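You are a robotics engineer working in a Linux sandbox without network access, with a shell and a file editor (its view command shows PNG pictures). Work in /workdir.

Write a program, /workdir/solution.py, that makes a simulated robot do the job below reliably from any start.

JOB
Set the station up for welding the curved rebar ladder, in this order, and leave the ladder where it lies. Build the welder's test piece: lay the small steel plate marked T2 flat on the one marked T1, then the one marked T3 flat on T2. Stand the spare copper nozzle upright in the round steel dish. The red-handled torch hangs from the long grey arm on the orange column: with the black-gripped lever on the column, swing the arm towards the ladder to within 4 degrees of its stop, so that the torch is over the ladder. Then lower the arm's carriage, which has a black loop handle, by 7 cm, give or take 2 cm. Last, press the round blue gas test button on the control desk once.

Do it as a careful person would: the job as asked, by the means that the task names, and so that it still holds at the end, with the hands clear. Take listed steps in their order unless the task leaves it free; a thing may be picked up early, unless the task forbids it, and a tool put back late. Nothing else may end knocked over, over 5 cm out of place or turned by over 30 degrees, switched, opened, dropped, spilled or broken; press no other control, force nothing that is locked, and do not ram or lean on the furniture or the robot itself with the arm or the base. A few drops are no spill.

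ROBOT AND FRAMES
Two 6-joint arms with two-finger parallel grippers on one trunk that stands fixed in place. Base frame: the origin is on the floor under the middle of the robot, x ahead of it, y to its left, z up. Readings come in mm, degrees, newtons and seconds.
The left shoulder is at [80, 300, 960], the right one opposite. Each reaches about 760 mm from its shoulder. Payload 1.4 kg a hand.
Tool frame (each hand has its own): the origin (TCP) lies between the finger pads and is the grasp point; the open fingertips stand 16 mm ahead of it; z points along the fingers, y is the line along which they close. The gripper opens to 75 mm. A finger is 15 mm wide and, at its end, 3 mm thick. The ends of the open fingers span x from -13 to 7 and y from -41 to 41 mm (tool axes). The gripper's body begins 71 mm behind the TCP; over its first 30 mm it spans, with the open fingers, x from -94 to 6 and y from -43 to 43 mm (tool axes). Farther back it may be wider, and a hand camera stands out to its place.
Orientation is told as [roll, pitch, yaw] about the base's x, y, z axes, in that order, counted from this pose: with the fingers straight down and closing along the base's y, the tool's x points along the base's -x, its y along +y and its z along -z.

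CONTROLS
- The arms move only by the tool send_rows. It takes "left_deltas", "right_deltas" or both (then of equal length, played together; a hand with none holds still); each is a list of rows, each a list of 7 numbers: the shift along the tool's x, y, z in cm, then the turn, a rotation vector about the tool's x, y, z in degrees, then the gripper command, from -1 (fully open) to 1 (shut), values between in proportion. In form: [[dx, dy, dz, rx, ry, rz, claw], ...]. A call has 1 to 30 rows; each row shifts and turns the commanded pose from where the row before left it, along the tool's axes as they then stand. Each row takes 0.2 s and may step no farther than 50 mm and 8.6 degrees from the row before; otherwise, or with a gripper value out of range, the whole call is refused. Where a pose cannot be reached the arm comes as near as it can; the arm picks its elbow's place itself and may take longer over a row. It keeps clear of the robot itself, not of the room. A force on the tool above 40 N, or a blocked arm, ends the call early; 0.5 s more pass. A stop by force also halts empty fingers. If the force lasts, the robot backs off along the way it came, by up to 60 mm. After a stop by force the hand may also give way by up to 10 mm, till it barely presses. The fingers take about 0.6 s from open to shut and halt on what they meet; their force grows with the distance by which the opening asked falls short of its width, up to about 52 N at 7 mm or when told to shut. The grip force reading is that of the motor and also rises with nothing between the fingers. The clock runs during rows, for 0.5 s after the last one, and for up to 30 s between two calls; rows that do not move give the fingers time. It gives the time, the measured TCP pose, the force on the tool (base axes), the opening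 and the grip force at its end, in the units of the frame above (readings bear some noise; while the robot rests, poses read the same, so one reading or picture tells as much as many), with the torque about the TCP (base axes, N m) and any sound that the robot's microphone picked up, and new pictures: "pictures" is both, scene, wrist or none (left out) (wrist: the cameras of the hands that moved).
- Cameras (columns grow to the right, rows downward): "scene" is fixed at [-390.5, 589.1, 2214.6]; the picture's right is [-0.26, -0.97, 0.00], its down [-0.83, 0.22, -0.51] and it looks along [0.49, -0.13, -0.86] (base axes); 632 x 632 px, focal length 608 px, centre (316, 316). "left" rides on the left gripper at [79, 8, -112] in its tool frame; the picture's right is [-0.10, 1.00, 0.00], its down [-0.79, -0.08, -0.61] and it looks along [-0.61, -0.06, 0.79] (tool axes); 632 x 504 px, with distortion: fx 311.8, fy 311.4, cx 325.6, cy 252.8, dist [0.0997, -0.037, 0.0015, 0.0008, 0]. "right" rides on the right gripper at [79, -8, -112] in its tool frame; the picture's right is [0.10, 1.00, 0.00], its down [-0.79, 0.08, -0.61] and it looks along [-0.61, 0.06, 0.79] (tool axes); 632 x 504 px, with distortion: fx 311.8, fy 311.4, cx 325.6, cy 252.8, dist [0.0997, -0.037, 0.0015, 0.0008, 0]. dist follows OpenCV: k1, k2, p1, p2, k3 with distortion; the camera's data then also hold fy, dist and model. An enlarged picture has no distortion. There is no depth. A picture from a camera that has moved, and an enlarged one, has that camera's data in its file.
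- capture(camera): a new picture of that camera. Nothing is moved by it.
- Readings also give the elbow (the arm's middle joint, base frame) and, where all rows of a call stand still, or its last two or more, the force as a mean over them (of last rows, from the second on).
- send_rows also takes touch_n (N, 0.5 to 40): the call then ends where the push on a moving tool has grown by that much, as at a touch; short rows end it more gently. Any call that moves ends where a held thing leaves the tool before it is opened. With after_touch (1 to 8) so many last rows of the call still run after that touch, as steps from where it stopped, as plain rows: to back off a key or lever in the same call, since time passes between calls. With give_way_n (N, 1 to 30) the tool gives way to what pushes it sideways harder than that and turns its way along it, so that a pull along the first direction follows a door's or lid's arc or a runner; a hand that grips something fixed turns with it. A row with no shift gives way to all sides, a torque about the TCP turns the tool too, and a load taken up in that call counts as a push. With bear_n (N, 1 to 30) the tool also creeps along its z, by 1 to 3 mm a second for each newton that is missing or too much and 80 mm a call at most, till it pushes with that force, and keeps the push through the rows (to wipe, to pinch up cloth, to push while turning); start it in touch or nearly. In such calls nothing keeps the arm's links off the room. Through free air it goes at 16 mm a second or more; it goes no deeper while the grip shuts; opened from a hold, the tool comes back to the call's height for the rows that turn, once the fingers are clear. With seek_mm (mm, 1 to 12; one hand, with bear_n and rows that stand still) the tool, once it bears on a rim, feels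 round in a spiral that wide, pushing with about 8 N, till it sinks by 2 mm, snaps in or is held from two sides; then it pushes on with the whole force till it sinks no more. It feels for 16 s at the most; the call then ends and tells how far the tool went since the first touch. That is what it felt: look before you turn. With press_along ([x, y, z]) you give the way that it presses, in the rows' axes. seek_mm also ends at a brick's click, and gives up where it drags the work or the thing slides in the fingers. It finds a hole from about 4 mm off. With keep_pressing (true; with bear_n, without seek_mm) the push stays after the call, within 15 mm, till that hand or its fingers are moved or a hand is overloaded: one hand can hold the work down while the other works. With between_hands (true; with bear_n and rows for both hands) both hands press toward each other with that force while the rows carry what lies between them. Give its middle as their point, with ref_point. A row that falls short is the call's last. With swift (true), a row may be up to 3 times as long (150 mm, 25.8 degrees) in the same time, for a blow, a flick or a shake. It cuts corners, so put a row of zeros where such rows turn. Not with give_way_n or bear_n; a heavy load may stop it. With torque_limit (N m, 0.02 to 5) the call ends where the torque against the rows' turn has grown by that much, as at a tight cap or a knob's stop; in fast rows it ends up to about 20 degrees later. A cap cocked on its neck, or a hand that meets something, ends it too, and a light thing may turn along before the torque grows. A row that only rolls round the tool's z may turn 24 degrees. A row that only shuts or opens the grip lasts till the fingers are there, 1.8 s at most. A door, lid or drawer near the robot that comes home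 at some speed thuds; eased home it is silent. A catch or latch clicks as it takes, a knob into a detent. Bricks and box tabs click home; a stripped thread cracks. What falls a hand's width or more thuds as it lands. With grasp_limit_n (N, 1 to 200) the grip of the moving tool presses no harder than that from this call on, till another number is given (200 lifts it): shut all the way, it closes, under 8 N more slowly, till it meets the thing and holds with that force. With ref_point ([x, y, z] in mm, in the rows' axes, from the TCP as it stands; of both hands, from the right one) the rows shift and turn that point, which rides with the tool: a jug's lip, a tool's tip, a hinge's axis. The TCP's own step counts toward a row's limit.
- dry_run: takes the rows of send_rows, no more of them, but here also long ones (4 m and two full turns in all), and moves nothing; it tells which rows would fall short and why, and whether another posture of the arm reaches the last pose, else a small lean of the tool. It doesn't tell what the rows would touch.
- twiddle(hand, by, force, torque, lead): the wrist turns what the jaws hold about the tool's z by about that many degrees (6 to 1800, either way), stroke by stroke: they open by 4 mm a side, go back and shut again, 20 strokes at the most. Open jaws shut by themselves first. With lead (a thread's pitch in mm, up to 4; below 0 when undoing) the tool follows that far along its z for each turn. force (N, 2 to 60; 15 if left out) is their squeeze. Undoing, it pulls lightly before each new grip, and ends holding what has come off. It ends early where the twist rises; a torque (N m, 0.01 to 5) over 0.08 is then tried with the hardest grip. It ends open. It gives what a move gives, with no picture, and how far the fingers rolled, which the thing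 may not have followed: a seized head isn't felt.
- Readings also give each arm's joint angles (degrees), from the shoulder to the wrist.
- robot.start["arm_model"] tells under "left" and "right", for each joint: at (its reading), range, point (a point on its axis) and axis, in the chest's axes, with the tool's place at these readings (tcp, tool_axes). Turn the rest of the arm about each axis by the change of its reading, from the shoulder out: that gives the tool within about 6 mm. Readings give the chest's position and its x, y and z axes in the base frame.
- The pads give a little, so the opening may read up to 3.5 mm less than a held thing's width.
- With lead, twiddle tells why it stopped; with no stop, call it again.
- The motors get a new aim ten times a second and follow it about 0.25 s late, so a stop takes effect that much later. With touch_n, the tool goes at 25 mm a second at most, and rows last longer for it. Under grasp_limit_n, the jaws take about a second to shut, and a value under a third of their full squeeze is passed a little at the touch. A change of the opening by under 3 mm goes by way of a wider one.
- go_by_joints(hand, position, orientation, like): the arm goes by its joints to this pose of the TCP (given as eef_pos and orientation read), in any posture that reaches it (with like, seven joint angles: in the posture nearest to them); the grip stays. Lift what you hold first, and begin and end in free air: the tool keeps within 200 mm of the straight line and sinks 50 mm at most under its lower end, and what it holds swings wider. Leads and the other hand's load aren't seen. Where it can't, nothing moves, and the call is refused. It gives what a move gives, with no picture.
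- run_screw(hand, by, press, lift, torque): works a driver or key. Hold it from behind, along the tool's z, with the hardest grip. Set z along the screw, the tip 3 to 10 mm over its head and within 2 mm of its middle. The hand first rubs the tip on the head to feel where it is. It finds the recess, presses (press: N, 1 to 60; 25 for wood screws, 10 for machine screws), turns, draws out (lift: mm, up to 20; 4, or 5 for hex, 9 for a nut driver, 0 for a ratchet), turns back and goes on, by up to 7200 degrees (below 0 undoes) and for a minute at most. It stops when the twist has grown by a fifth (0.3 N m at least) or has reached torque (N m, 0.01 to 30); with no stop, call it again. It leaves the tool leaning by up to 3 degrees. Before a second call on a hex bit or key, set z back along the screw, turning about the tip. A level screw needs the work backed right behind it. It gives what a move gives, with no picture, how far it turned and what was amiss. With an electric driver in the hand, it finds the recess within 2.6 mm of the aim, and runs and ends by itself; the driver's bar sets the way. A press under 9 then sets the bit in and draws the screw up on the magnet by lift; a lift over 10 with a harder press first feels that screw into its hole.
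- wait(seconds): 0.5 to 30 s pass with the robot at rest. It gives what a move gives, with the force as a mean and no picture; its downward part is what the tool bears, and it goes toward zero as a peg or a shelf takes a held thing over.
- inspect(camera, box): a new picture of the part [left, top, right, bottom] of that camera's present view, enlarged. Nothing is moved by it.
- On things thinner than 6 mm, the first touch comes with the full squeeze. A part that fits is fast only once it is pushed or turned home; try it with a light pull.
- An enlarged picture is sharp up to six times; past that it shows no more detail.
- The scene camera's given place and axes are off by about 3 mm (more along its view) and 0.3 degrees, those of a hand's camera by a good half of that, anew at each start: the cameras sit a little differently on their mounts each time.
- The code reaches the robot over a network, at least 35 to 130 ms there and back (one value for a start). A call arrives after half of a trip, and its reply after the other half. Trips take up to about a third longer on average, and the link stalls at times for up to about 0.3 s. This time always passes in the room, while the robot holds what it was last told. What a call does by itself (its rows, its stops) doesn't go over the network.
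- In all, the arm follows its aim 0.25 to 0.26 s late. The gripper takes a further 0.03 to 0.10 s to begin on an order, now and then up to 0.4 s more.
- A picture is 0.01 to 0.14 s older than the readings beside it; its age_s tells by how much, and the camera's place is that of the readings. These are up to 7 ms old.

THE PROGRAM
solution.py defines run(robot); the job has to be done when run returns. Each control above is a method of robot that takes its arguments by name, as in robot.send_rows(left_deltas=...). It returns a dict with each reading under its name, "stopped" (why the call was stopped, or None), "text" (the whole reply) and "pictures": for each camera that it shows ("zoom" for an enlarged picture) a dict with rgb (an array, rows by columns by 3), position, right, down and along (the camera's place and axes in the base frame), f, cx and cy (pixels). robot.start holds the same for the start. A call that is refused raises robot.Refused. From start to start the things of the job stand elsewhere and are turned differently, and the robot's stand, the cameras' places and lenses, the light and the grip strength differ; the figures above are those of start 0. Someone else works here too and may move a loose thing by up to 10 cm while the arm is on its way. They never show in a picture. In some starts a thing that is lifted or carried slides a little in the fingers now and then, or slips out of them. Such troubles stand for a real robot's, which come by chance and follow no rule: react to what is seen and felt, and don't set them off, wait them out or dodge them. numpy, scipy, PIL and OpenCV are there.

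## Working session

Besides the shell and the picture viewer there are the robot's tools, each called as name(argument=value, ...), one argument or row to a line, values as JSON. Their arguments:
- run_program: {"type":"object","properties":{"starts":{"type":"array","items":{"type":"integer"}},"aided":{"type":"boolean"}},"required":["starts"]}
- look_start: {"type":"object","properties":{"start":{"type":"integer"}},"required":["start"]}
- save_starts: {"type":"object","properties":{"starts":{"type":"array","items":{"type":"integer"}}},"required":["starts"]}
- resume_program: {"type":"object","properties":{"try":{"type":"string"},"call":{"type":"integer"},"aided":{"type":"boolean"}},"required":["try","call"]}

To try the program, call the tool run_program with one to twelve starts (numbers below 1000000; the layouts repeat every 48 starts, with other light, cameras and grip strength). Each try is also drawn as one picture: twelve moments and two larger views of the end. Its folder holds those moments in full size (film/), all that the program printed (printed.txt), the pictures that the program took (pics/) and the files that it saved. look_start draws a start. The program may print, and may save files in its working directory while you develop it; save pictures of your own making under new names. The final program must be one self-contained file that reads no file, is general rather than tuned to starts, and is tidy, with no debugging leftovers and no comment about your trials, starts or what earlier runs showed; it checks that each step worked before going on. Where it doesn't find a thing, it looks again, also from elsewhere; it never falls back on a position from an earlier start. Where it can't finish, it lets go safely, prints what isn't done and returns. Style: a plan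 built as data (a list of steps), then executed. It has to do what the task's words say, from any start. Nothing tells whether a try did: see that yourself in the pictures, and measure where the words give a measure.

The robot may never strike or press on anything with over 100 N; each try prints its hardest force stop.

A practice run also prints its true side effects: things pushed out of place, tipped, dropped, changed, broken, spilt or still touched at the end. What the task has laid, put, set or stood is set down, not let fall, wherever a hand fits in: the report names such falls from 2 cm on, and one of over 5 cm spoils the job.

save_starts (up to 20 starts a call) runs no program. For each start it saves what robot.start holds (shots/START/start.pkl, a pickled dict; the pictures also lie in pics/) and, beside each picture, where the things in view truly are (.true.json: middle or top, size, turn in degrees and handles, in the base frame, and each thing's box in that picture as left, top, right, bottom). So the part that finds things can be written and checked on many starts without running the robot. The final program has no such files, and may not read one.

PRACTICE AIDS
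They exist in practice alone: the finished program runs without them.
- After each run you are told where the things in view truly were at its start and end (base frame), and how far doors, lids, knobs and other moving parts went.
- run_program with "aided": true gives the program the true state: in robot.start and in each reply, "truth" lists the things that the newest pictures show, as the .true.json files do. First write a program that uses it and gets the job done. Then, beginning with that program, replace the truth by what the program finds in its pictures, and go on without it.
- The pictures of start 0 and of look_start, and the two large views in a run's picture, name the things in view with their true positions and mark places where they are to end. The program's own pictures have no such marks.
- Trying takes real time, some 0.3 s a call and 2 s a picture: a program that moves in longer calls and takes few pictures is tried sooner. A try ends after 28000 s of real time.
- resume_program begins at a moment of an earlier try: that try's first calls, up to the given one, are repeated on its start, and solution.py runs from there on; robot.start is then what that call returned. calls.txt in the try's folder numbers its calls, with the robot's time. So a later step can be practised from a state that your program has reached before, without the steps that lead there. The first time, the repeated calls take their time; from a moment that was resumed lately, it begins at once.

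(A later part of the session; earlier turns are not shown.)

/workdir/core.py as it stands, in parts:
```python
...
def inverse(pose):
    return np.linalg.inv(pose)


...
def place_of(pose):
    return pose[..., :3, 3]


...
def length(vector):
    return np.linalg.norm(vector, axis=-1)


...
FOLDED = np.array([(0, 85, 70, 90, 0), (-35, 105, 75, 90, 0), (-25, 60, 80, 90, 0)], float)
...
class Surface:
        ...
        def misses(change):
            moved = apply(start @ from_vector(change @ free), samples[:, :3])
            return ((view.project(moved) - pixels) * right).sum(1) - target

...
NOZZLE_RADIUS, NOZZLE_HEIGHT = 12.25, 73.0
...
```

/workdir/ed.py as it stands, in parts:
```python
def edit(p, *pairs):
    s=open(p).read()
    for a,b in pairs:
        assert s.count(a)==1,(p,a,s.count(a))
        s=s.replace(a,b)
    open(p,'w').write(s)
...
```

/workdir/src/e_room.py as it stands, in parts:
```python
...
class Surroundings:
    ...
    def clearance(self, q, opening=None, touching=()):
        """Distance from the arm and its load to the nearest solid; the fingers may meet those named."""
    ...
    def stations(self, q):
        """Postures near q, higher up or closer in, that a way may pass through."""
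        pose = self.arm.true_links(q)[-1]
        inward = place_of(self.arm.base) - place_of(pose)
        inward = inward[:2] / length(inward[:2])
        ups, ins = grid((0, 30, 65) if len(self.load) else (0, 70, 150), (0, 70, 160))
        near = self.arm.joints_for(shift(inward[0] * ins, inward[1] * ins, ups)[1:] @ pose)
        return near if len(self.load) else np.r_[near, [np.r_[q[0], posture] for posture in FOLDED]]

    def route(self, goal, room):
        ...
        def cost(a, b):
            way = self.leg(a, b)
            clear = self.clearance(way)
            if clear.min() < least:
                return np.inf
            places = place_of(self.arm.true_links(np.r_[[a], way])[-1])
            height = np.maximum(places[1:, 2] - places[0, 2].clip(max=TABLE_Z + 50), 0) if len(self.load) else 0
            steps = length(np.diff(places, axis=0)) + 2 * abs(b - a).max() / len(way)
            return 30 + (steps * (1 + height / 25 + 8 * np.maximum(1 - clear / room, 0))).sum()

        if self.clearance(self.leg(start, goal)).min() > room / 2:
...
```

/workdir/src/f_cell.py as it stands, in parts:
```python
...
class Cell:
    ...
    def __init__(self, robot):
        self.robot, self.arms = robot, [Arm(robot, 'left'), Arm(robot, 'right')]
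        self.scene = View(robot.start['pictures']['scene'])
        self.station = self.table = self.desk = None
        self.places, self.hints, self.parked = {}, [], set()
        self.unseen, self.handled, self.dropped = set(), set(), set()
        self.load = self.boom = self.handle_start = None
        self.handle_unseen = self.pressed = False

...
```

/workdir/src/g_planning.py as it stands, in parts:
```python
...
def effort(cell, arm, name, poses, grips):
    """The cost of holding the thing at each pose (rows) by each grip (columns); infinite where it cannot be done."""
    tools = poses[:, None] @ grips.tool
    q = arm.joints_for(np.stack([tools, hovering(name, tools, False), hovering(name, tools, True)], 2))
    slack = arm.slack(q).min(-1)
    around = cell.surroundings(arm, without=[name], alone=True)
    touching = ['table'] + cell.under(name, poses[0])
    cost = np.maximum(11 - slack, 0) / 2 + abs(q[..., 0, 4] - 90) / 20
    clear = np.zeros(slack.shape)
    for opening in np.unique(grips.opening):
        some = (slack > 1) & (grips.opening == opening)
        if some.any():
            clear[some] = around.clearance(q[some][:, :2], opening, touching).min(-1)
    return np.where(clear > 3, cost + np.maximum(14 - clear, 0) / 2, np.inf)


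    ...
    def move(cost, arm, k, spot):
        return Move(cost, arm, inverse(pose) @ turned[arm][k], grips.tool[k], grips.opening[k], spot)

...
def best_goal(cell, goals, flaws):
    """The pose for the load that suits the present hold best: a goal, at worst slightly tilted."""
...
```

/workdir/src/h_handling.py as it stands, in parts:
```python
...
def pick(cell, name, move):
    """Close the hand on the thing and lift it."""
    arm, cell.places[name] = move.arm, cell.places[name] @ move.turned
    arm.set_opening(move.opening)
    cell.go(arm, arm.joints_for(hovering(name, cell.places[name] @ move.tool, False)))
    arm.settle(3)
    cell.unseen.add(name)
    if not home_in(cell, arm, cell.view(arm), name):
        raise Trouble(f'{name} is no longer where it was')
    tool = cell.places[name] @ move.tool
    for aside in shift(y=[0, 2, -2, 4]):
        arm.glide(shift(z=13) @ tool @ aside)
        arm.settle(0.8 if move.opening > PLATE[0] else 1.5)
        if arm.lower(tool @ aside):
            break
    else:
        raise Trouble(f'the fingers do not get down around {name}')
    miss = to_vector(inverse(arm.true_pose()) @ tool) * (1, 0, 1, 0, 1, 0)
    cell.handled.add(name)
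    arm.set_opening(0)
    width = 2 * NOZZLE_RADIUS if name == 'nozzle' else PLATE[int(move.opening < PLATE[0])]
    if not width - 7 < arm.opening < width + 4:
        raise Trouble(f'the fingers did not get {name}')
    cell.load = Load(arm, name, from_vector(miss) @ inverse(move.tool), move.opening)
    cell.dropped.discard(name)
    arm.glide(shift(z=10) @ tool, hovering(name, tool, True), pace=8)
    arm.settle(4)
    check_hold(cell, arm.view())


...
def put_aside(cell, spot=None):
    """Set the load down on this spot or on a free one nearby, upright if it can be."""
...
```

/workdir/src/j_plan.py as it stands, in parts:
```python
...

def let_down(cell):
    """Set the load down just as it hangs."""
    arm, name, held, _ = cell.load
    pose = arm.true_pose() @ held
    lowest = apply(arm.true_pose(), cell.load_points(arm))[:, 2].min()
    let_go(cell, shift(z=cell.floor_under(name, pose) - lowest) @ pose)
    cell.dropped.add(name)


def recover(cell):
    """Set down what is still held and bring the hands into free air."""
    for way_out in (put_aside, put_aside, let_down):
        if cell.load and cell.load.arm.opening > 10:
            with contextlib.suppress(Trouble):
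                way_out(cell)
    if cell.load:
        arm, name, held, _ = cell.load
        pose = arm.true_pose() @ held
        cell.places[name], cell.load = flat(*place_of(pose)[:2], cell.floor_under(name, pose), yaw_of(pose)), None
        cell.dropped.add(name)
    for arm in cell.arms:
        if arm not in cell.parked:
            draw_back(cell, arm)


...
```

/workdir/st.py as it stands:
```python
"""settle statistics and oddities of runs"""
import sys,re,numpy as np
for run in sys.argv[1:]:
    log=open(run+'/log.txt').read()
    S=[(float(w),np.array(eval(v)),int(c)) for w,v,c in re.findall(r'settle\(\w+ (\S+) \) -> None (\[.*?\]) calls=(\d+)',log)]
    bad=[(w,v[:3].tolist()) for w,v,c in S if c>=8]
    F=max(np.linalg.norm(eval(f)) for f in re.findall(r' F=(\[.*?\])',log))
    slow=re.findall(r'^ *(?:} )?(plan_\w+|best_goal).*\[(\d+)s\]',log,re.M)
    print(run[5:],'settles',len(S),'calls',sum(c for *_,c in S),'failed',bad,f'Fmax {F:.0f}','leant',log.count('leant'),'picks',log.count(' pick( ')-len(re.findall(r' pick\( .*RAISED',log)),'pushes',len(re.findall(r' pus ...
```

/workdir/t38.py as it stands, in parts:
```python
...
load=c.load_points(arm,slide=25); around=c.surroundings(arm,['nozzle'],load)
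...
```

```bash
cd /workdir && python3 - <<'E'
from ed import *
edit('src/e_room.py',
("""        return near if len(self.load) else np.r_[near, [np.r_[q[0], posture] for posture in FOLDED]]
""","""        raised = q - np.outer((3, 6), (0, 1, 0, 0, 0, 0))
        return np.r_[near, raised if len(self.load) else [np.r_[q[0], posture] for posture in FOLDED]]
"""),
("""            if clear.min() < least:
                return np.inf
""","""            if clear.min() < least - room / 4:
                return np.inf
"""),
("""            return 30 + (steps * (1 + height / 25 + 8 * np.maximum(1 - clear / room, 0))).sum()
""","""            risk = 8 * np.maximum(1 - clear / room, 0) + 20 * np.maximum(least - clear, 0)
            return 30 + (steps * (1 + height / 25 + risk)).sum()
"""))
edit('src/g_planning.py',
("""            clear[some] = around.clearance(q[some][:, :2], opening, touching).min(-1)
""","""            widths = [opening] + [2 * NOZZLE_RADIUS] * (name == 'nozzle')
            clear[some] = np.min([around.clearance(q[some][:, :2], width, touching) for width in widths], (0, 2))
    for miss in cell.misses:
        off = inverse(miss) @ tools
        cost += 10 * ((length(place_of(off)) < 12) & (abs(off[..., 1, 1]) > 0.9))
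"""))
edit('src/f_cell.py',("self.places, self.hints, self.parked = {}, [], set()","self.places, self.hints, self.misses, self.parked = {}, [], [], set()"))
edit('src/h_handling.py',
("""    tool = cell.places[name] @ move.tool
    for aside""","""    tool = cell.places[name] @ move.tool
    cell.misses.append(tool)
    for aside"""),
("arm.opening < width + 4:","arm.opening < width + 1:"),
("""    cell.dropped.discard(name)
""","""    cell.dropped.discard(name)
    cell.misses.pop()
"""))
edit('src/j_plan.py',
("""def let_down(cell):""",'''def put_back(cell):
    """Set the load down where it was taken from."""
    put_aside(cell, best_goal(cell, cell.places[cell.load.name][None], np.zeros(1)))


def let_down(cell):'''),
("(put_aside, put_aside, let_down)","(put_aside, put_back, let_down)"))
E
./mk.sh e5.py; python3 t38.py | tail -22; (python3 t37.py 2 $(seq 0 35) > o1.txt &  python3 t37.py 3 $(seq 0 35) > o2.txt; wait); paste o1.txt o2.txt
```

```text
[22.53183243 29.19301728] [-85.   28.4  67.   44.7  88.3  -1.4]
[[ -90.8   27.5   71.3   42.9  103.8   17.4   45.1    1.8]
 [ -89.9    6.9   98.4   36.7  104.3   18.2   51.3   29.2]
 [ -91.3   62.5    2.7   76.4  103.5   17.1  -15.  -100. ]
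 [ -90.8   28.7   62.6   50.4  103.8   17.4   37.6   17.3]
 [ -89.9    7.    91.3   43.5  104.3   18.2   44.5   47.2]
 [ -91.3   69.   -16.9   89.5  103.5   17.1  -34.6 -100. ]
 [ -90.8   32.    49.1   60.6  103.8   17.4   27.4   52.2]
 [ -89.9    8.3   81.8   51.8  104.3   18.2   36.2   68.2]
 [ -91.3   49.5   28.9   60.2  103.5   17.1   11.2   28.2]
 [ -91.3   46.5   28.9   60.2  103.5   17.1   11.2   50.9]]
[[-85.   11.6  89.9  38.6  88.4  -1.4  49.4   1.2]
 [-84.9  -8.  110.3  37.9  88.4  -1.4  50.1  43.2]
 [-85.   30.2  57.3  52.6  88.3  -1.4  35.4  51.9]
 [-85.   12.2  82.3  45.6  88.4  -1.4  42.4  31.2]
 [-84.9  -7.5 103.1  44.6  88.4  -1.4  43.4  73.2]
 [-85.   35.   41.   64.1  88.3  -1.4  23.3  78.1]
 [-85.   14.2  71.7  54.3  88.4  -1.4  33.7  66.2]
 [-84.9  -6.   93.6  52.6  88.4  -1.4  35.4  81.1]
 [-85.   25.4  67.   44.7  88.3  -1.4  43.3  49.5]
 [-85.   22.4  67.   44.7  88.3  -1.4  43.3  66.1]]
12
0 nozzle L40 c1 n21 clear17 zmax1042 1.0s	0 nozzle L30 c0 n19 clear24 zmax1044 0.9s
1 nozzle L40 c1 n14 clear26 zmax1063 0.5s	1 nozzle L55 c4 n14 clear23 zmax1059 0.4s
2 nozzle L30 c0 n18 clear16 zmax1044 0.9s	2 nozzle L30 c0 n21 clear18 zmax1044 0.7s
3 nozzle L40 c1 n15 clear21 zmax1039 0.7s	3 nozzle L40 c1 n14 clear22 zmax1039 0.8s
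4 nozzle L65 c9 n15 clear24 zmax1066 0.4s	4 nozzle:none
5 nozzle L48 c2 n19 clear16 zmax1040 0.8s	5 nozzle L48 c2 n19 clear16 zmax1040 0.8s
6 nozzle L55 c3 n21 clear22 zmax1038 0.9s	6 nozzle L48 c2 n18 clear23 zmax1040 0.9s
7 nozzle L65 c9 n14 clear25 zmax1050 0.6s	7 nozzle L65 c9 n12 clear13 zmax1045 0.6s
8 nozzle L40 c1 n15 clear23 zmax1039 0.8s	8 nozzle L48 c2 n18 clear22 zmax1037 0.8s
9 nozzle L40 c1 n21 clear28 zmax1063 0.8s	9 nozzle L30 c0 n16 clear18 zmax1030 0.7s
10 nozzle L55 c3 n14 clear27 zmax1059 0.4s	10 nozzle:none
11 nozzle L40 c1 n14 clear27 zmax1063 0.5s	11 nozzle L48 c2 n15 clear27 zmax1061 0.5s
12 nozzle L55 c3 n15 clear22 zmax1038 0.6s	12 nozzle L60 c3 n20 clear24 zmax1036 0.8s
13 nozzle L30 c0 n20 clear25 zmax1044 0.7s	13 nozzle L40 c1 n18 clear23 zmax1042 0.7s
14 nozzle L48 c2 n15 clear22 zmax1040 0.6s	14 nozzle L30 c0 n17 clear25 zmax1044 0.7s
15 nozzle L30 c0 n16 clear14 zmax1044 0.9s	15 nozzle L30 c0 n13 clear20 zmax1044 0.6s
16 nozzle L30 c0 n16 clear17 zmax1041 0.8s	16 nozzle L30 c0 n20 clear18 zmax1044 0.9s
17 nozzle L55 c3 n16 clear18 zmax1038 0.8s	17 nozzle L48 c3 n15 clear24 zmax1061 0.5s
18 nozzle L55 c6 n14 clear20 zmax1040 0.7s	18 nozzle L48 c6 n12 clear16 zmax1050 0.6s
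19 nozzle L48 c5 n13 clear21 zmax1067 0.5s	19 nozzle L48 c7 n13 clear3 zmax1064 0.5s
20 nozzle L40 c1 n16 clear20 zmax1042 0.5s	20 nozzle L40 c6 n14 clear1 zmax1064 0.4s
21 nozzle L30 c0 n17 clear20 zmax1059 0.8s	21 nozzle L30 c0 n13 clear21 zmax1037 0.9s
22 nozzle L55 c3 n13 clear15 zmax1038 0.7s	22 nozzle L60 c4 n14 clear19 zmax1040 0.7s
23 nozzle L60 c3 n18 clear23 zmax1036 0.6s	23 nozzle:none
24 nozzle L40 c1 n15 clear26 zmax1063 0.7s	24 nozzle L40 c3 n13 clear5 zmax1052 0.4s
25 nozzle L30 c0 n19 clear17 zmax1044 1.0s	25 nozzle L30 c0 n19 clear16 zmax1043 0.9s
26 nozzle L40 c1 n12 clear17 zmax1042 0.7s	26 nozzle L40 c3 n11 clear17 zmax1042 1.0s
27 nozzle L48 c2 n18 clear14 zmax1038 0.7s	27 nozzle L40 c1 n16 clear24 zmax1041 0.7s
28 nozzle L60 c3 n25 clear20 zmax1036 1.1s	28 nozzle L70 c16 n24 clear13 zmax1053 1.1s
29 nozzle L30 c0 n15 clear23 zmax1039 0.6s	29 nozzle L30 c0 n16 clear19 zmax1044 0.8s
30 nozzle L40 c1 n15 clear17 zmax1042 0.8s	30 nozzle L40 c1 n17 clear17 zmax1042 0.8s
31 nozzle L30 c0 n15 clear14 zmax1050 0.9s	31 nozzle L30 c4 n18 clear2 zmax1051 0.9s
32 nozzle L60 c4 n15 clear22 zmax1057 0.6s	32 nozzle L48 c5 n13 clear20 zmax1051 0.6s
33 nozzle L40 c1 n17 clear24 zmax1041 0.6s	33 nozzle L40 c1 n14 clear23 zmax1040 0.7s
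34 nozzle L40 c1 n18 clear14 zmax1042 0.7s	34 nozzle L30 c0 n17 clear22 zmax1039 0.6s
35 nozzle L55 c3 n12 clear15 zmax1038 0.7s	35 nozzle L60 c3 n15 clear22 zmax1039 0.7s
bad 0 of 36	bad 0 of 33
```

run_program(
  starts=[19,22,23,24,25,26],
  aided=true,
)

```text
start 19: the program ran to its end; ended at 456 s after 232 calls; force stops 0; side effects: none; picture: runs/031_start19/film.png
truly, at the start (base frame, mm): steel test coupon middle [457.0, -533.0, 905.0], turned -71.0 degrees; steel test coupon middle [375.0, -583.0, 905.0], turned 93.0 degrees; steel test coupon middle [282.0, -648.0, 905.0], turned -2.0 degrees; copper gas nozzle middle [13.0, -892.0, 936.0], turned -17.0 degrees; steel parts dish middle [109.0, -827.0, 921.0], turned -38.0 degrees; torch swing lever middle [867.0, 197.0, 1192.0], turned to 25.0 degrees (shut 0.0, open 32.0); torch lift carriage middle [840.0, 162.0, 1257.0], slid to 90.0 (shut -8.0, open 100.0); curved rebar ladder middle [707.0, -1407.0, 913.0], turned 135.0 degrees; return button middle [395.0, 347.0, 930.0], slid to -0.0 (shut 0.0, open 5.0); welder switch middle [459.0, 411.0, 938.0], turned to 0.0 degrees (shut 0.0, open 76.0); emergency stop button middle [269.0, 481.0, 960.0], slid to 0.0 (shut 0.0, open 7.0); current dial middle [524.0, 346.0, 941.0], turned to 0.0 degrees (shut 0.0, open 240.0); ribbed cross bar middle [335.0, -723.0, 904.0], turned -133.0 degrees; main switch middle [394.0, 476.0, 938.0], turned to 0.0 degrees (shut 0.0, open 76.0); ribbed cross bar middle [365.0, -735.0, 904.0], turned -134.0 degrees; clamp valve knob middle [589.0, 281.0, 938.0], turned to 0.0 degrees (shut 0.0, open 76.0)
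truly, at the end (base frame, mm): steel test coupon middle [375.0, -586.0, 915.0], turned -87.0 degrees; steel test coupon middle [375.0, -583.0, 905.0], turned 93.0 degrees; steel test coupon middle [376.0, -586.0, 925.0], turned -86.0 degrees; copper gas nozzle middle [111.0, -833.0, 951.0], turned 14.0 degrees; steel parts dish middle [109.0, -827.0, 921.0], turned -38.0 degrees; torch swing lever middle [865.0, 200.0, 1192.0], turned to 0.0 degrees (shut 0.0, open 32.0); torch lift carriage middle [826.0, 179.0, 1188.0], slid to 20.8 (shut -8.0, open 100.0); gas test button middle [525.0, 217.0, 930.0], slid to -0.0 (shut 0.0, open 5.0); curved rebar ladder middle [707.0, -1407.0, 913.0], turned 135.0 degrees; emergency stop button middle [269.0, 481.0, 960.0], slid to 0.0 (shut 0.0, open 7.0); air gauge needle middle [348.0, 569.0, 988.0], turned to -0.0 degrees (shut 0.0, open 270.0); ammeter needle middle [404.0, 513.0, 988.0], turned to -0.0 degrees (shut 0.0, open 270.0); main switch middle [394.0, 476.0, 938.0], turned to 0.0 degrees (shut 0.0, open 76.0); return button middle [395.0, 347.0, 930.0], slid to -0.0 (shut 0.0, open 5.0); air supply lever middle [167.0, 611.0, 893.0], turned to 0.0 degrees (shut 0.0, open 90.0); welder switch middle [459.0, 411.0, 938.0], turned to 0.0 degrees (shut 0.0, open 76.0)
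truly, parts that move: torch swing lever turns from 0 (shut) to 32 (open) degrees: 25 at the start, -0 to 25 on the way, 0 at the end; torch lift carriage slides from -8 (shut) to 100 (open) mm: 90 at the start, 20.8 to 90 on the way, 20.8 at the end; return button slides from 0 (shut) to 5 (open) mm: -0 at the start, -0 to -0 on the way, -0 at the end; welder switch turns from 0 (shut) to 76 (open) degrees: 0 at the start, 0 to 0 on the way, 0 at the end; emergency stop button slides from 0 (shut) to 7 (open) mm: 0 at the start, 0 to 0 on the way, 0 at the end; current dial turns from 0 (shut) to 240 (open) degrees: 0 at the start, 0 to 0 on the way, 0 at the end; main switch turns from 0 (shut) to 76 (open) degrees: 0 at the start, 0 to 0 on the way, 0 at the end; clamp valve knob turns from 0 (shut) to 76 (open) degrees: 0 at the start, 0 to 0 on the way, 0 at the end
lay plate T2 on T1: the right arm was stopped: stopped in row 1 (right hand): the held thing left the tool; the commanded pose is now the measured one
lay plate T3 on T2: T3 is no longer where it was

start 22: the program ran to its end; ended at 399 s after 212 calls; force stops 0; side effects: none; picture: runs/031_start22/film.png
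truly, at the start (base frame, mm): steel test coupon middle [576.0, 90.0, 905.0], turned 15.0 degrees; steel test coupon middle [567.0, -17.0, 905.0], turned 167.0 degrees; steel test coupon middle [645.0, -159.0, 905.0], turned 114.0 degrees; copper gas nozzle middle [568.0, -486.0, 936.0], turned -129.0 degrees; steel parts dish middle [714.0, -452.0, 921.0], turned -72.0 degrees; torch swing lever middle [423.0, 902.0, 1192.0], turned to 25.0 degrees (shut 0.0, open 32.0); torch lift carriage middle [429.0, 859.0, 1257.0], slid to 90.0 (shut -8.0, open 100.0); gas test button middle [168.0, 675.0, 930.0], slid to -0.0 (shut 0.0, open 5.0); curved rebar ladder middle [1445.0, -345.0, 913.0], turned 180.0 degrees; wire brush middle [755.0, 410.0, 920.0], turned -87.0 degrees; ribbed cross bar middle [745.0, -175.0, 904.0], turned -88.0 degrees; ribbed cross bar middle [775.0, -163.0, 904.0], turned -89.0 degrees; spanner middle [815.0, 340.0, 904.0], turned -96.0 degrees; ribbed cross bar middle [805.0, -151.0, 904.0], turned -91.0 degrees
truly, at the end (base frame, mm): steel test coupon middle [567.0, -19.0, 915.0], turned -13.0 degrees; steel test coupon middle [567.0, -17.0, 905.0], turned 167.0 degrees; steel test coupon middle [567.0, -17.0, 925.0], turned 167.0 degrees; copper gas nozzle middle [717.0, -452.0, 951.0], turned -121.0 degrees; steel parts dish middle [714.0, -452.0, 921.0], turned -72.0 degrees; torch swing lever middle [420.0, 903.0, 1192.0], turned to 0.0 degrees (shut 0.0, open 32.0); torch lift carriage middle [407.0, 861.0, 1188.0], slid to 21.0 (shut -8.0, open 100.0); gas test button middle [168.0, 675.0, 930.0], slid to -0.0 (shut 0.0, open 5.0); curved rebar ladder middle [1445.0, -345.0, 913.0], turned 180.0 degrees; weld button middle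 [260.0, 675.0, 930.0], slid to -0.0 (shut 0.0, open 5.0); pusher valve knob middle [260.0, 765.0, 938.0], turned to 0.0 degrees (shut 0.0, open 76.0); bend button middle [76.0, 675.0, 930.0], slid to -0.0 (shut 0.0, open 5.0); clamp valve knob middle [168.0, 765.0, 938.0], turned to 0.0 degrees (shut 0.0, open 76.0); current dial middle [76.0, 765.0, 941.0], turned to 0.0 degrees (shut 0.0, open 240.0); return button middle [-16.0, 675.0, 930.0], slid to -0.0 (shut 0.0, open 5.0); torch arm middle [486.0, 802.0, 1273.0], slid to 100.0 (shut 0.0, open 220.0)
truly, parts that move: torch swing lever turns from 0 (shut) to 32 (open) degrees: 25 at the start, -0 to 25 on the way, 0 at the end; torch lift carriage slides from -8 (shut) to 100 (open) mm: 90 at the start, 21 to 90 on the way, 21 at the end; gas test button slides from 0 (shut) to 5 (open) mm: -0 at the start, -0 to 5 on the way, -0 at the end; pusher valve knob turns from 0 (shut) to 76 (open) degrees: 0 at the start, 0 to 0 on the way, 0 at the end; bend button slides from 0 (shut) to 5 (open) mm: -0 at the start, -0 to -0 on the way, -0 at the end; clamp valve knob turns from 0 (shut) to 76 (open) degrees: 0 at the start, 0 to 0 on the way, 0 at the end; current dial turns from 0 (shut) to 240 (open) degrees: 0 at the start, 0 to 0 on the way, 0 at the end; weld button slides from 0 (shut) to 5 (open) mm: -0 at the start, -0 to -0 on the way, -0 at the end

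start 23: the program ran to its end; ended at 486 s after 269 calls; force stops 0; side effects: none; picture: runs/031_start23/film.png
truly, at the start (base frame, mm): steel test coupon middle [690.0, 128.0, 905.0], turned -136.0 degrees; steel test coupon middle [705.0, -96.0, 905.0], turned 48.0 degrees; steel test coupon middle [715.0, -197.0, 905.0], turned 5.0 degrees; copper gas nozzle middle [712.0, -556.0, 936.0], turned 111.0 degrees; steel parts dish middle [721.0, -380.0, 921.0], turned 16.0 degrees; torch swing lever middle [623.0, 802.0, 1192.0], turned to 25.0 degrees (shut 0.0, open 32.0); torch lift carriage middle [629.0, 759.0, 1257.0], slid to 90.0 (shut -8.0, open 100.0); gas test button middle [368.0, 575.0, 930.0], slid to -0.0 (shut 0.0, open 5.0); curved rebar ladder middle [1645.0, -445.0, 913.0], turned 180.0 degrees; weld button middle [460.0, 575.0, 930.0], slid to -0.0 (shut 0.0, open 5.0); bend button middle [276.0, 575.0, 930.0], slid to -0.0 (shut 0.0, open 5.0); return button middle [184.0, 575.0, 930.0], slid to -0.0 (shut 0.0, open 5.0); clamp valve knob middle [368.0, 665.0, 938.0], turned to 0.0 degrees (shut 0.0, open 76.0); pusher valve knob middle [460.0, 665.0, 938.0], turned to 0.0 degrees (shut 0.0, open 76.0); current dial middle [276.0, 665.0, 941.0], turned to 0.0 degrees (shut 0.0, open 240.0); welder switch middle [184.0, 665.0, 938.0], turned to 0.0 degrees (shut 0.0, open 76.0)
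truly, at the end (base frame, mm): steel test coupon middle [708.0, -97.0, 915.0], turned -152.0 degrees; steel test coupon middle [705.0, -96.0, 905.0], turned 48.0 degrees; steel test coupon middle [709.0, -96.0, 925.0], turned 29.0 degrees; copper gas nozzle middle [720.0, -377.0, 951.0], turned 121.0 degrees; steel parts dish middle [721.0, -380.0, 921.0], turned 16.0 degrees; torch swing lever middle [620.0, 803.0, 1192.0], turned to 0.0 degrees (shut 0.0, open 32.0); torch lift carriage middle [607.0, 761.0, 1187.0], slid to 19.5 (shut -8.0, open 100.0); gas test button middle [368.0, 575.0, 930.0], slid to -0.0 (shut 0.0, open 5.0); curved rebar ladder middle [1645.0, -445.0, 913.0], turned 180.0 degrees; return button middle [184.0, 575.0, 930.0], slid to -0.0 (shut 0.0, open 5.0); bend button middle [276.0, 575.0, 930.0], slid to -0.0 (shut 0.0, open 5.0); welder switch middle [184.0, 665.0, 938.0], turned to 0.0 degrees (shut 0.0, open 76.0); current dial middle [276.0, 665.0, 941.0], turned to 0.0 degrees (shut 0.0, open 240.0); main switch middle [92.0, 665.0, 938.0], turned to 0.0 degrees (shut 0.0, open 76.0); clamp valve knob middle [368.0, 665.0, 938.0], turned to 0.0 degrees (shut 0.0, open 76.0); weld button middle [460.0, 575.0, 930.0], slid to -0.0 (shut 0.0, open 5.0)
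truly, parts that move: torch swing lever turns from 0 (shut) to 32 (open) degrees: 25 at the start, -0 to 25 on the way, 0 at the end; torch lift carriage slides from -8 (shut) to 100 (open) mm: 90 at the start, 19.5 to 90 on the way, 19.5 at the end; gas test button slides from 0 (shut) to 5 (open) mm: -0 at the start, -0 to 5 on the way, -0 at the end; weld button slides from 0 (shut) to 5 (open) mm: -0 at the start, -0 to -0 on the way, -0 at the end; bend button slides from 0 (shut) to 5 (open) mm: -0 at the start, -0 to -0 on the way, -0 at the end; return button slides from 0 (shut) to 5 (open) mm: -0 at the start, -0 to -0 on the way, -0 at the end; clamp valve knob turns from 0 (shut) to 76 (open) degrees: 0 at the start, 0 to 0 on the way, 0 at the end; pusher valve knob turns from 0 (shut) to 76 (open) degrees: 0 at the start, 0 to 0 on the way, 0 at the end
lay plate T2 on T1: the left arm was stopped: out of reach

start 24: the program ran to its end; ended at 408 s after 223 calls; force stops 0; side effects: none; picture: runs/031_start24/film.png
truly, at the start (base frame, mm): steel test coupon middle [674.0, 123.0, 905.0], turned -8.0 degrees; steel test coupon middle [491.0, -3.0, 905.0], turned 91.0 degrees; steel test coupon middle [545.0, -100.0, 905.0], turned -52.0 degrees; copper gas nozzle middle [619.0, -453.0, 936.0], turned 92.0 degrees; steel parts dish middle [532.0, -340.0, 921.0], turned 1.0 degrees; torch swing lever middle [423.0, 902.0, 1192.0], turned to 25.0 degrees (shut 0.0, open 32.0); torch lift carriage middle [429.0, 859.0, 1257.0], slid to 90.0 (shut -8.0, open 100.0); gas test button middle [168.0, 675.0, 930.0], slid to -0.0 (shut 0.0, open 5.0); curved rebar ladder middle [1445.0, -345.0, 913.0], turned 180.0 degrees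; wire brush middle [755.0, 410.0, 920.0], turned -87.0 degrees; weld button middle [260.0, 675.0, 930.0], slid to -0.0 (shut 0.0, open 5.0); ribbed cross bar middle [671.0, -124.0, 904.0], turned -88.0 degrees; spanner middle [815.0, 340.0, 904.0], turned -96.0 degrees; ribbed cross bar middle [701.0, -112.0, 904.0], turned -89.0 degrees
truly, at the end (base frame, mm): steel test coupon middle [493.0, -5.0, 915.0], turned -88.0 degrees; steel test coupon middle [491.0, -3.0, 905.0], turned 91.0 degrees; steel test coupon middle [496.0, -4.0, 925.0], turned -89.0 degrees; copper gas nozzle middle [537.0, -340.0, 951.0], turned 113.0 degrees; steel parts dish middle [532.0, -340.0, 921.0], turned 1.0 degrees; torch swing lever middle [420.0, 903.0, 1192.0], turned to 0.0 degrees (shut 0.0, open 32.0); torch lift carriage middle [407.0, 861.0, 1189.0], slid to 21.7 (shut -8.0, open 100.0); gas test button middle [168.0, 675.0, 930.0], slid to -0.0 (shut 0.0, open 5.0); curved rebar ladder middle [1445.0, -345.0, 913.0], turned 180.0 degrees; weld button middle [260.0, 675.0, 930.0], slid to -0.0 (shut 0.0, open 5.0); pusher valve knob middle [260.0, 765.0, 938.0], turned to 0.0 degrees (shut 0.0, open 76.0); bend button middle [76.0, 675.0, 930.0], slid to -0.0 (shut 0.0, open 5.0); clamp valve knob middle [168.0, 765.0, 938.0], turned to 0.0 degrees (shut 0.0, open 76.0); current dial middle [76.0, 765.0, 941.0], turned to 0.0 degrees (shut 0.0, open 240.0); return button middle [-16.0, 675.0, 930.0], slid to -0.0 (shut 0.0, open 5.0); torch arm middle [486.0, 802.0, 1274.0], slid to 100.0 (shut 0.0, open 220.0)
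truly, parts that move: torch swing lever turns from 0 (shut) to 32 (open) degrees: 25 at the start, -0 to 25 on the way, 0 at the end; torch lift carriage slides from -8 (shut) to 100 (open) mm: 90 at the start, 21.7 to 90 on the way, 21.7 at the end; gas test button slides from 0 (shut) to 5 (open) mm: -0 at the start, -0 to 5 on the way, -0 at the end; weld button slides from 0 (shut) to 5 (open) mm: -0 at the start, -0 to -0 on the way, -0 at the end; pusher valve knob turns from 0 (shut) to 76 (open) degrees: 0 at the start, 0 to 0 on the way, 0 at the end; bend button slides from 0 (shut) to 5 (open) mm: -0 at the start, -0 to -0 on the way, -0 at the end; clamp valve knob turns from 0 (shut) to 76 (open) degrees: 0 at the start, 0 to 0 on the way, 0 at the end; current dial turns from 0 (shut) to 240 (open) degrees: 0 at the start, 0 to 0 on the way, 0 at the end

start 25: the program ran to its end; ended at 419 s after 221 calls; force stops 0; side effects: none; picture: runs/031_start25/film.png
truly, at the start (base frame, mm): steel test coupon middle [590.0, -311.0, 905.0], turned -85.0 degrees; steel test coupon middle [471.0, -380.0, 905.0], turned -92.0 degrees; steel test coupon middle [387.0, -439.0, 905.0], turned -174.0 degrees; copper gas nozzle middle [50.0, -732.0, 936.0], turned 39.0 degrees; steel parts dish middle [230.0, -572.0, 921.0], turned 85.0 degrees; torch swing lever middle [867.0, 268.0, 1192.0], turned to 25.0 degrees (shut 0.0, open 32.0); torch lift carriage middle [840.0, 233.0, 1257.0], slid to 90.0 (shut -8.0, open 100.0); gas test button middle [525.0, 288.0, 930.0], slid to -0.0 (shut 0.0, open 5.0); return button middle [395.0, 418.0, 930.0], slid to -0.0 (shut 0.0, open 5.0); bend button middle [460.0, 353.0, 930.0], slid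 to -0.0 (shut 0.0, open 5.0); welder switch middle [459.0, 482.0, 938.0], turned to 0.0 degrees (shut 0.0, open 76.0); current dial middle [524.0, 416.0, 941.0], turned to 0.0 degrees (shut 0.0, open 240.0); emergency stop button middle [269.0, 552.0, 960.0], slid to 0.0 (shut 0.0, open 7.0); main switch middle [394.0, 547.0, 938.0], turned to 0.0 degrees (shut 0.0, open 76.0); clamp valve knob middle [589.0, 351.0, 938.0], turned to 0.0 degrees (shut 0.0, open 76.0); weld button middle [590.0, 223.0, 930.0], slid to -0.0 (shut 0.0, open 5.0)
truly, at the end (base frame, mm): steel test coupon middle [472.0, -382.0, 915.0], turned -92.0 degrees; steel test coupon middle [471.0, -380.0, 905.0], turned -92.0 degrees; steel test coupon middle [472.0, -384.0, 925.0], turned 88.0 degrees; copper gas nozzle middle [233.0, -578.0, 951.0], turned 69.0 degrees; steel parts dish middle [230.0, -572.0, 921.0], turned 85.0 degrees; torch swing lever middle [865.0, 270.0, 1192.0], turned to 0.0 degrees (shut 0.0, open 32.0); torch lift carriage middle [826.0, 250.0, 1188.0], slid to 20.5 (shut -8.0, open 100.0); gas test button middle [525.0, 288.0, 930.0], slid to -0.0 (shut 0.0, open 5.0); curved rebar ladder middle [707.0, -1336.0, 913.0], turned 135.0 degrees; emergency stop button middle [269.0, 552.0, 960.0], slid to 0.0 (shut 0.0, open 7.0); return button middle [395.0, 418.0, 930.0], slid to -0.0 (shut 0.0, open 5.0); main switch middle [394.0, 547.0, 938.0], turned to 0.0 degrees (shut 0.0, open 76.0); ammeter needle middle [404.0, 584.0, 988.0], turned to -0.0 degrees (shut 0.0, open 270.0); air gauge needle middle [348.0, 640.0, 988.0], turned to -0.0 degrees (shut 0.0, open 270.0); welder switch middle [459.0, 482.0, 938.0], turned to 0.0 degrees (shut 0.0, open 76.0);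 bend button middle [460.0, 353.0, 930.0], slid to -0.0 (shut 0.0, open 5.0)
truly, parts that move: torch swing lever turns from 0 (shut) to 32 (open) degrees: 25 at the start, -0 to 25 on the way, 0 at the end; torch lift carriage slides from -8 (shut) to 100 (open) mm: 90 at the start, 20.5 to 90 on the way, 20.5 at the end; gas test button slides from 0 (shut) to 5 (open) mm: -0 at the start, -0 to 5 on the way, -0 at the end; return button slides from 0 (shut) to 5 (open) mm: -0 at the start, -0 to -0 on the way, -0 at the end; bend button slides from 0 (shut) to 5 (open) mm: -0 at the start, -0 to -0 on the way, -0 at the end; welder switch turns from 0 (shut) to 76 (open) degrees: 0 at the start, 0 to 0 on the way, 0 at the end; current dial turns from 0 (shut) to 240 (open) degrees: 0 at the start, 0 to 0 on the way, 0 at the end; emergency stop button slides from 0 (shut) to 7 (open) mm: 0 at the start, 0 to 0 on the way, 0 at the end
lay plate T3 on T2: T3 is no longer where it was

start 26: the program ran to its end; ended at 390 s after 196 calls; force stops 0; side effects: none; picture: runs/031_start26/film.png
truly, at the start (base frame, mm): steel test coupon middle [475.0, 161.0, 905.0], turned -44.0 degrees; steel test coupon middle [613.0, 14.0, 905.0], turned -151.0 degrees; steel test coupon middle [487.0, -33.0, 905.0], turned -164.0 degrees; copper gas nozzle middle [508.0, -374.0, 936.0], turned 80.0 degrees; steel parts dish middle [626.0, -327.0, 921.0], turned 8.0 degrees; torch swing lever middle [273.0, 952.0, 1192.0], turned to 25.0 degrees (shut 0.0, open 32.0); torch lift carriage middle [279.0, 909.0, 1257.0], slid to 90.0 (shut -8.0, open 100.0); gas test button middle [18.0, 725.0, 930.0], slid to -0.0 (shut 0.0, open 5.0); curved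 rebar ladder middle [1295.0, -295.0, 913.0], turned 180.0 degrees; wire brush middle [605.0, 460.0, 920.0], turned -87.0 degrees; spanner middle [665.0, 390.0, 904.0], turned -96.0 degrees
truly, at the end (base frame, mm): steel test coupon middle [613.0, 12.0, 915.0], turned 9.0 degrees; steel test coupon middle [613.0, 14.0, 905.0], turned -151.0 degrees; steel test coupon middle [616.0, 13.0, 925.0], turned -171.0 degrees; copper gas nozzle middle [631.0, -325.0, 951.0], turned 89.0 degrees; steel parts dish middle [626.0, -327.0, 921.0], turned 7.0 degrees; torch swing lever middle [270.0, 953.0, 1192.0], turned to 0.0 degrees (shut 0.0, open 32.0); torch lift carriage middle [257.0, 911.0, 1189.0], slid to 22.0 (shut -8.0, open 100.0); gas test button middle [18.0, 725.0, 930.0], slid to -0.0 (shut 0.0, open 5.0); curved rebar ladder middle [1295.0, -295.0, 913.0], turned 180.0 degrees; weld button middle [110.0, 725.0, 930.0], slid to -0.0 (shut 0.0, open 5.0); wire brush middle [605.0, 460.0, 920.0], turned -87.0 degrees; pusher valve knob middle [110.0, 815.0, 938.0], turned to 0.0 degrees (shut 0.0, open 76.0); spanner middle [665.0, 390.0, 904.0], turned -96.0 degrees; torch arm middle [336.0, 852.0, 1274.0], slid to 100.0 (shut 0.0, open 220.0); clamp valve knob middle [18.0, 815.0, 938.0], turned to 0.0 degrees (shut 0.0, open 76.0)
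truly, parts that move: torch swing lever turns from 0 (shut) to 32 (open) degrees: 25 at the start, -0 to 25 on the way, 0 at the end; torch lift carriage slides from -8 (shut) to 100 (open) mm: 90 at the start, 22 to 90 on the way, 22 at the end; gas test button slides from 0 (shut) to 5 (open) mm: -0 at the start, -0 to 5 on the way, -0 at the end; weld button slides from 0 (shut) to 5 (open) mm: -0 at the start, -0 to -0 on the way, -0 at the end; pusher valve knob turns from 0 (shut) to 76 (open) degrees: 0 at the start, 0 to 0 on the way, 0 at the end; clamp valve knob turns from 0 (shut) to 76 (open) degrees: 0 at the start, 0 to 0 on the way, 0 at the end; near outer centring finger slides from 0 (shut) to 170 (open) mm: 0 at the start, 0 to 0 on the way, 0 at the end; bend button slides from 0 (shut) to 5 (open) mm: -0 at the start, -0 to -0 on the way, -0 at the end
```

```bash
cd /workdir; python3 st.py runs/031_start*; grep -n -i "click" runs/031_start19/log.txt | cut -c1-250; grep -n -B14 -A12 "out of reach" runs/031_start23/log.txt | sed 's/ *left joints allow[^|]*//' | cut -c1-420 | head -60
```

```text
031_start19 settles 29 calls 27 failed [] Fmax 34 leant 0 picks 5 pushes 0 slow []
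031_start22 settles 23 calls 38 failed [(1.5, [3.3, 0.8, 2.7])] Fmax 22 leant 0 picks 3 pushes 0 slow []
031_start23 settles 29 calls 66 failed [(1.5, [-0.5, 0.5, -1.2]), (1.5, [0.4, 0.5, -2.0])] Fmax 24 leant 0 picks 4 pushes 0 slow []
031_start24 settles 23 calls 49 failed [(4.0, [-9.0, -0.9, -8.7])] Fmax 21 leant 0 picks 3 pushes 0 slow []
031_start25 settles 24 calls 30 failed [(0.8, [0.4, -0.3, -0.9])] Fmax 26 leant 0 picks 4 pushes 0 slow []
031_start26 settles 23 calls 30 failed [(1.5, [0.0, 0.3, 0.1])] Fmax 27 leant 0 picks 3 pushes 0 slow []
660:#229 t=447.5 left rows=1 pos=[518.2, 219.8, 949.2] F=[3.0, -0.7, 4.8] w=0.0 g=36.3 stop=None  left joints allow a turn about the tool's z of: [110.0, -120.0] | heard: click
116-#54 t=88.2 left rows=3 pos=[683.4, 6.7, 903.0] F=[-0.7, 0.5, -1.6] w=69.7 g=57.9 stop=None
117-   glide(left <684.2 -1.4 923.8 y135 t118.0> pace=8) -> None off[-1.3,1.8,-8.3] 
118-#55 t=89.0 left rows=1 pos=[689.6, 3.2, 926.5] F=[-0.7, 1.2, -2.2] w=69.7 g=58.1 stop=None
119-#56 t=90.4 left rows=2 pos=[686.5, 4.3, 909.2] F=[11.1, -4.4, -1.2] w=69.7 g=58.1 stop=None
120-#57 t=91.2 left rows=1 pos=[686.8, 4.2, 910.5] F=[1.7, 0.0, -2.5] w=69.7 g=57.8 stop=None
121-#58 t=92.0 left rows=1 pos=[684.5, 5.1, 909.3] F=[4.2, -1.9, -2.3] w=69.7 g=57.5 stop=None
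122-#59 t=92.9 left rows=1 pos=[684.1, 5.1, 909.6] F=[0.9, -0.7, -2.9] w=69.7 g=57.8 stop=None
123-#60 t=93.7 left rows=1 pos=[683.0, 5.8, 909.5] F=[-1.6, -0.5, -2.5] w=69.7 g=58.2 stop=None
124-#61 t=94.7 left rows=1 pos=[685.0, 4.7, 913.1] F=[9.0, -4.5, -2.7] w=69.7 g=58.1 stop=None
125-#62 t=95.8 left rows=1 pos=[684.7, 5.8, 912.1] F=[-14.4, 5.3, -2.0] w=69.7 g=57.8 stop=None
126-   settle(left 1.50 ) -> None [-0.5,0.5,-1.2,-0.1,-0.1,0.1] calls=8 
127-#63 t=97.2 left rows=4 pos=[683.5, 4.7, 910.9] F=[-9.2, 4.3, -1.4] w=69.7 g=57.8 stop=None
128-   glide(left <684.2 -1.4 909.8 y135 t118.0> pace=4) -> None off[-1.4,-0.2,13.9] 
129-#64 t=98.3 left rows=2 pos=[683.5, 4.9, 912.6] F=[-12.3, 5.5, -4.5] w=69.7 g=58.3 stop=None
130:#65 t=99.7 left rows=2 pos=[680.6, 6.1, 911.0] F=[-5.3, 1.1, -1.3] w=74.8 g=0.1 stop=None  left hand out of reach, approached as far as the arm can: row 1 (row 1: the arm is stretched; short by 0.0 mm and 5.0 degrees) |
131-#66 go_by_joints {'hand': 'left', 'position': [680.6, 6.1, 911.0], 'orientation': [-2.8, -59.0, -42.3], 'like': [21.1, 66.6, 0.0, 35.0, 21.9, 69.2, -11.5]}
132:  set_down( <691.5 -8.8 900.0 y-135 t0.0> ) RAISED Trouble('the left arm was stopped: out of reach')
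133: put_aside( <691.5 -8.8 900.0 y-135 t0.0> ) RAISED Trouble('the left arm was stopped: out of reach')
134:put_on( T2 T1 ) RAISED Trouble('the left arm was stopped: out of reach')
135-recover( ) {
136-#67 t=101.5 left rows=1 pos=[680.7, 7.7, 911.1] F=[6.1, -2.5, -0.4] w=74.8 g=0.0 stop=None
137-#68 t=102.5 left rows=2 pos=[680.8, 8.0, 910.8] F=[-1.5, 0.0, -0.7] w=74.8 g=0.0 stop=None
138-#69 t=105.0 left rows=9 pos=[647.3, 40.6, 981.8] F=[9.1, -3.2, 0.9] w=74.8 g=0.0 stop=None
139- glide(left <680.2 1.7 928.5 y135 t117.7> <645.6 35.9 999.1 y135 t117.7> ) -> None off[1.1,-1.1,-5.0] 
140-#70 t=106.0 left rows=2 pos=[647.3, 40.6, 981.6] F=[6.4, -2.4, 0.0] w=74.8 g=0.0 stop=None
141-} recover -> None  
142-put_on( T2 T1 ) {
143- find( T2 ) {
144-#71 t=112.7 left rows=30 pos=[262.8, 423.3, 1109.5] F=[1.8, 0.2, 2.5] w=74.8 g=0.1 stop=None
145-#72 t=114.1 left rows=4 pos=[198.7, 415.1, 1095.9] F=[2.8, -0.7, 3.3] w=74.8 g=0.1 stop=None
146-  park( left ) -> None  
```

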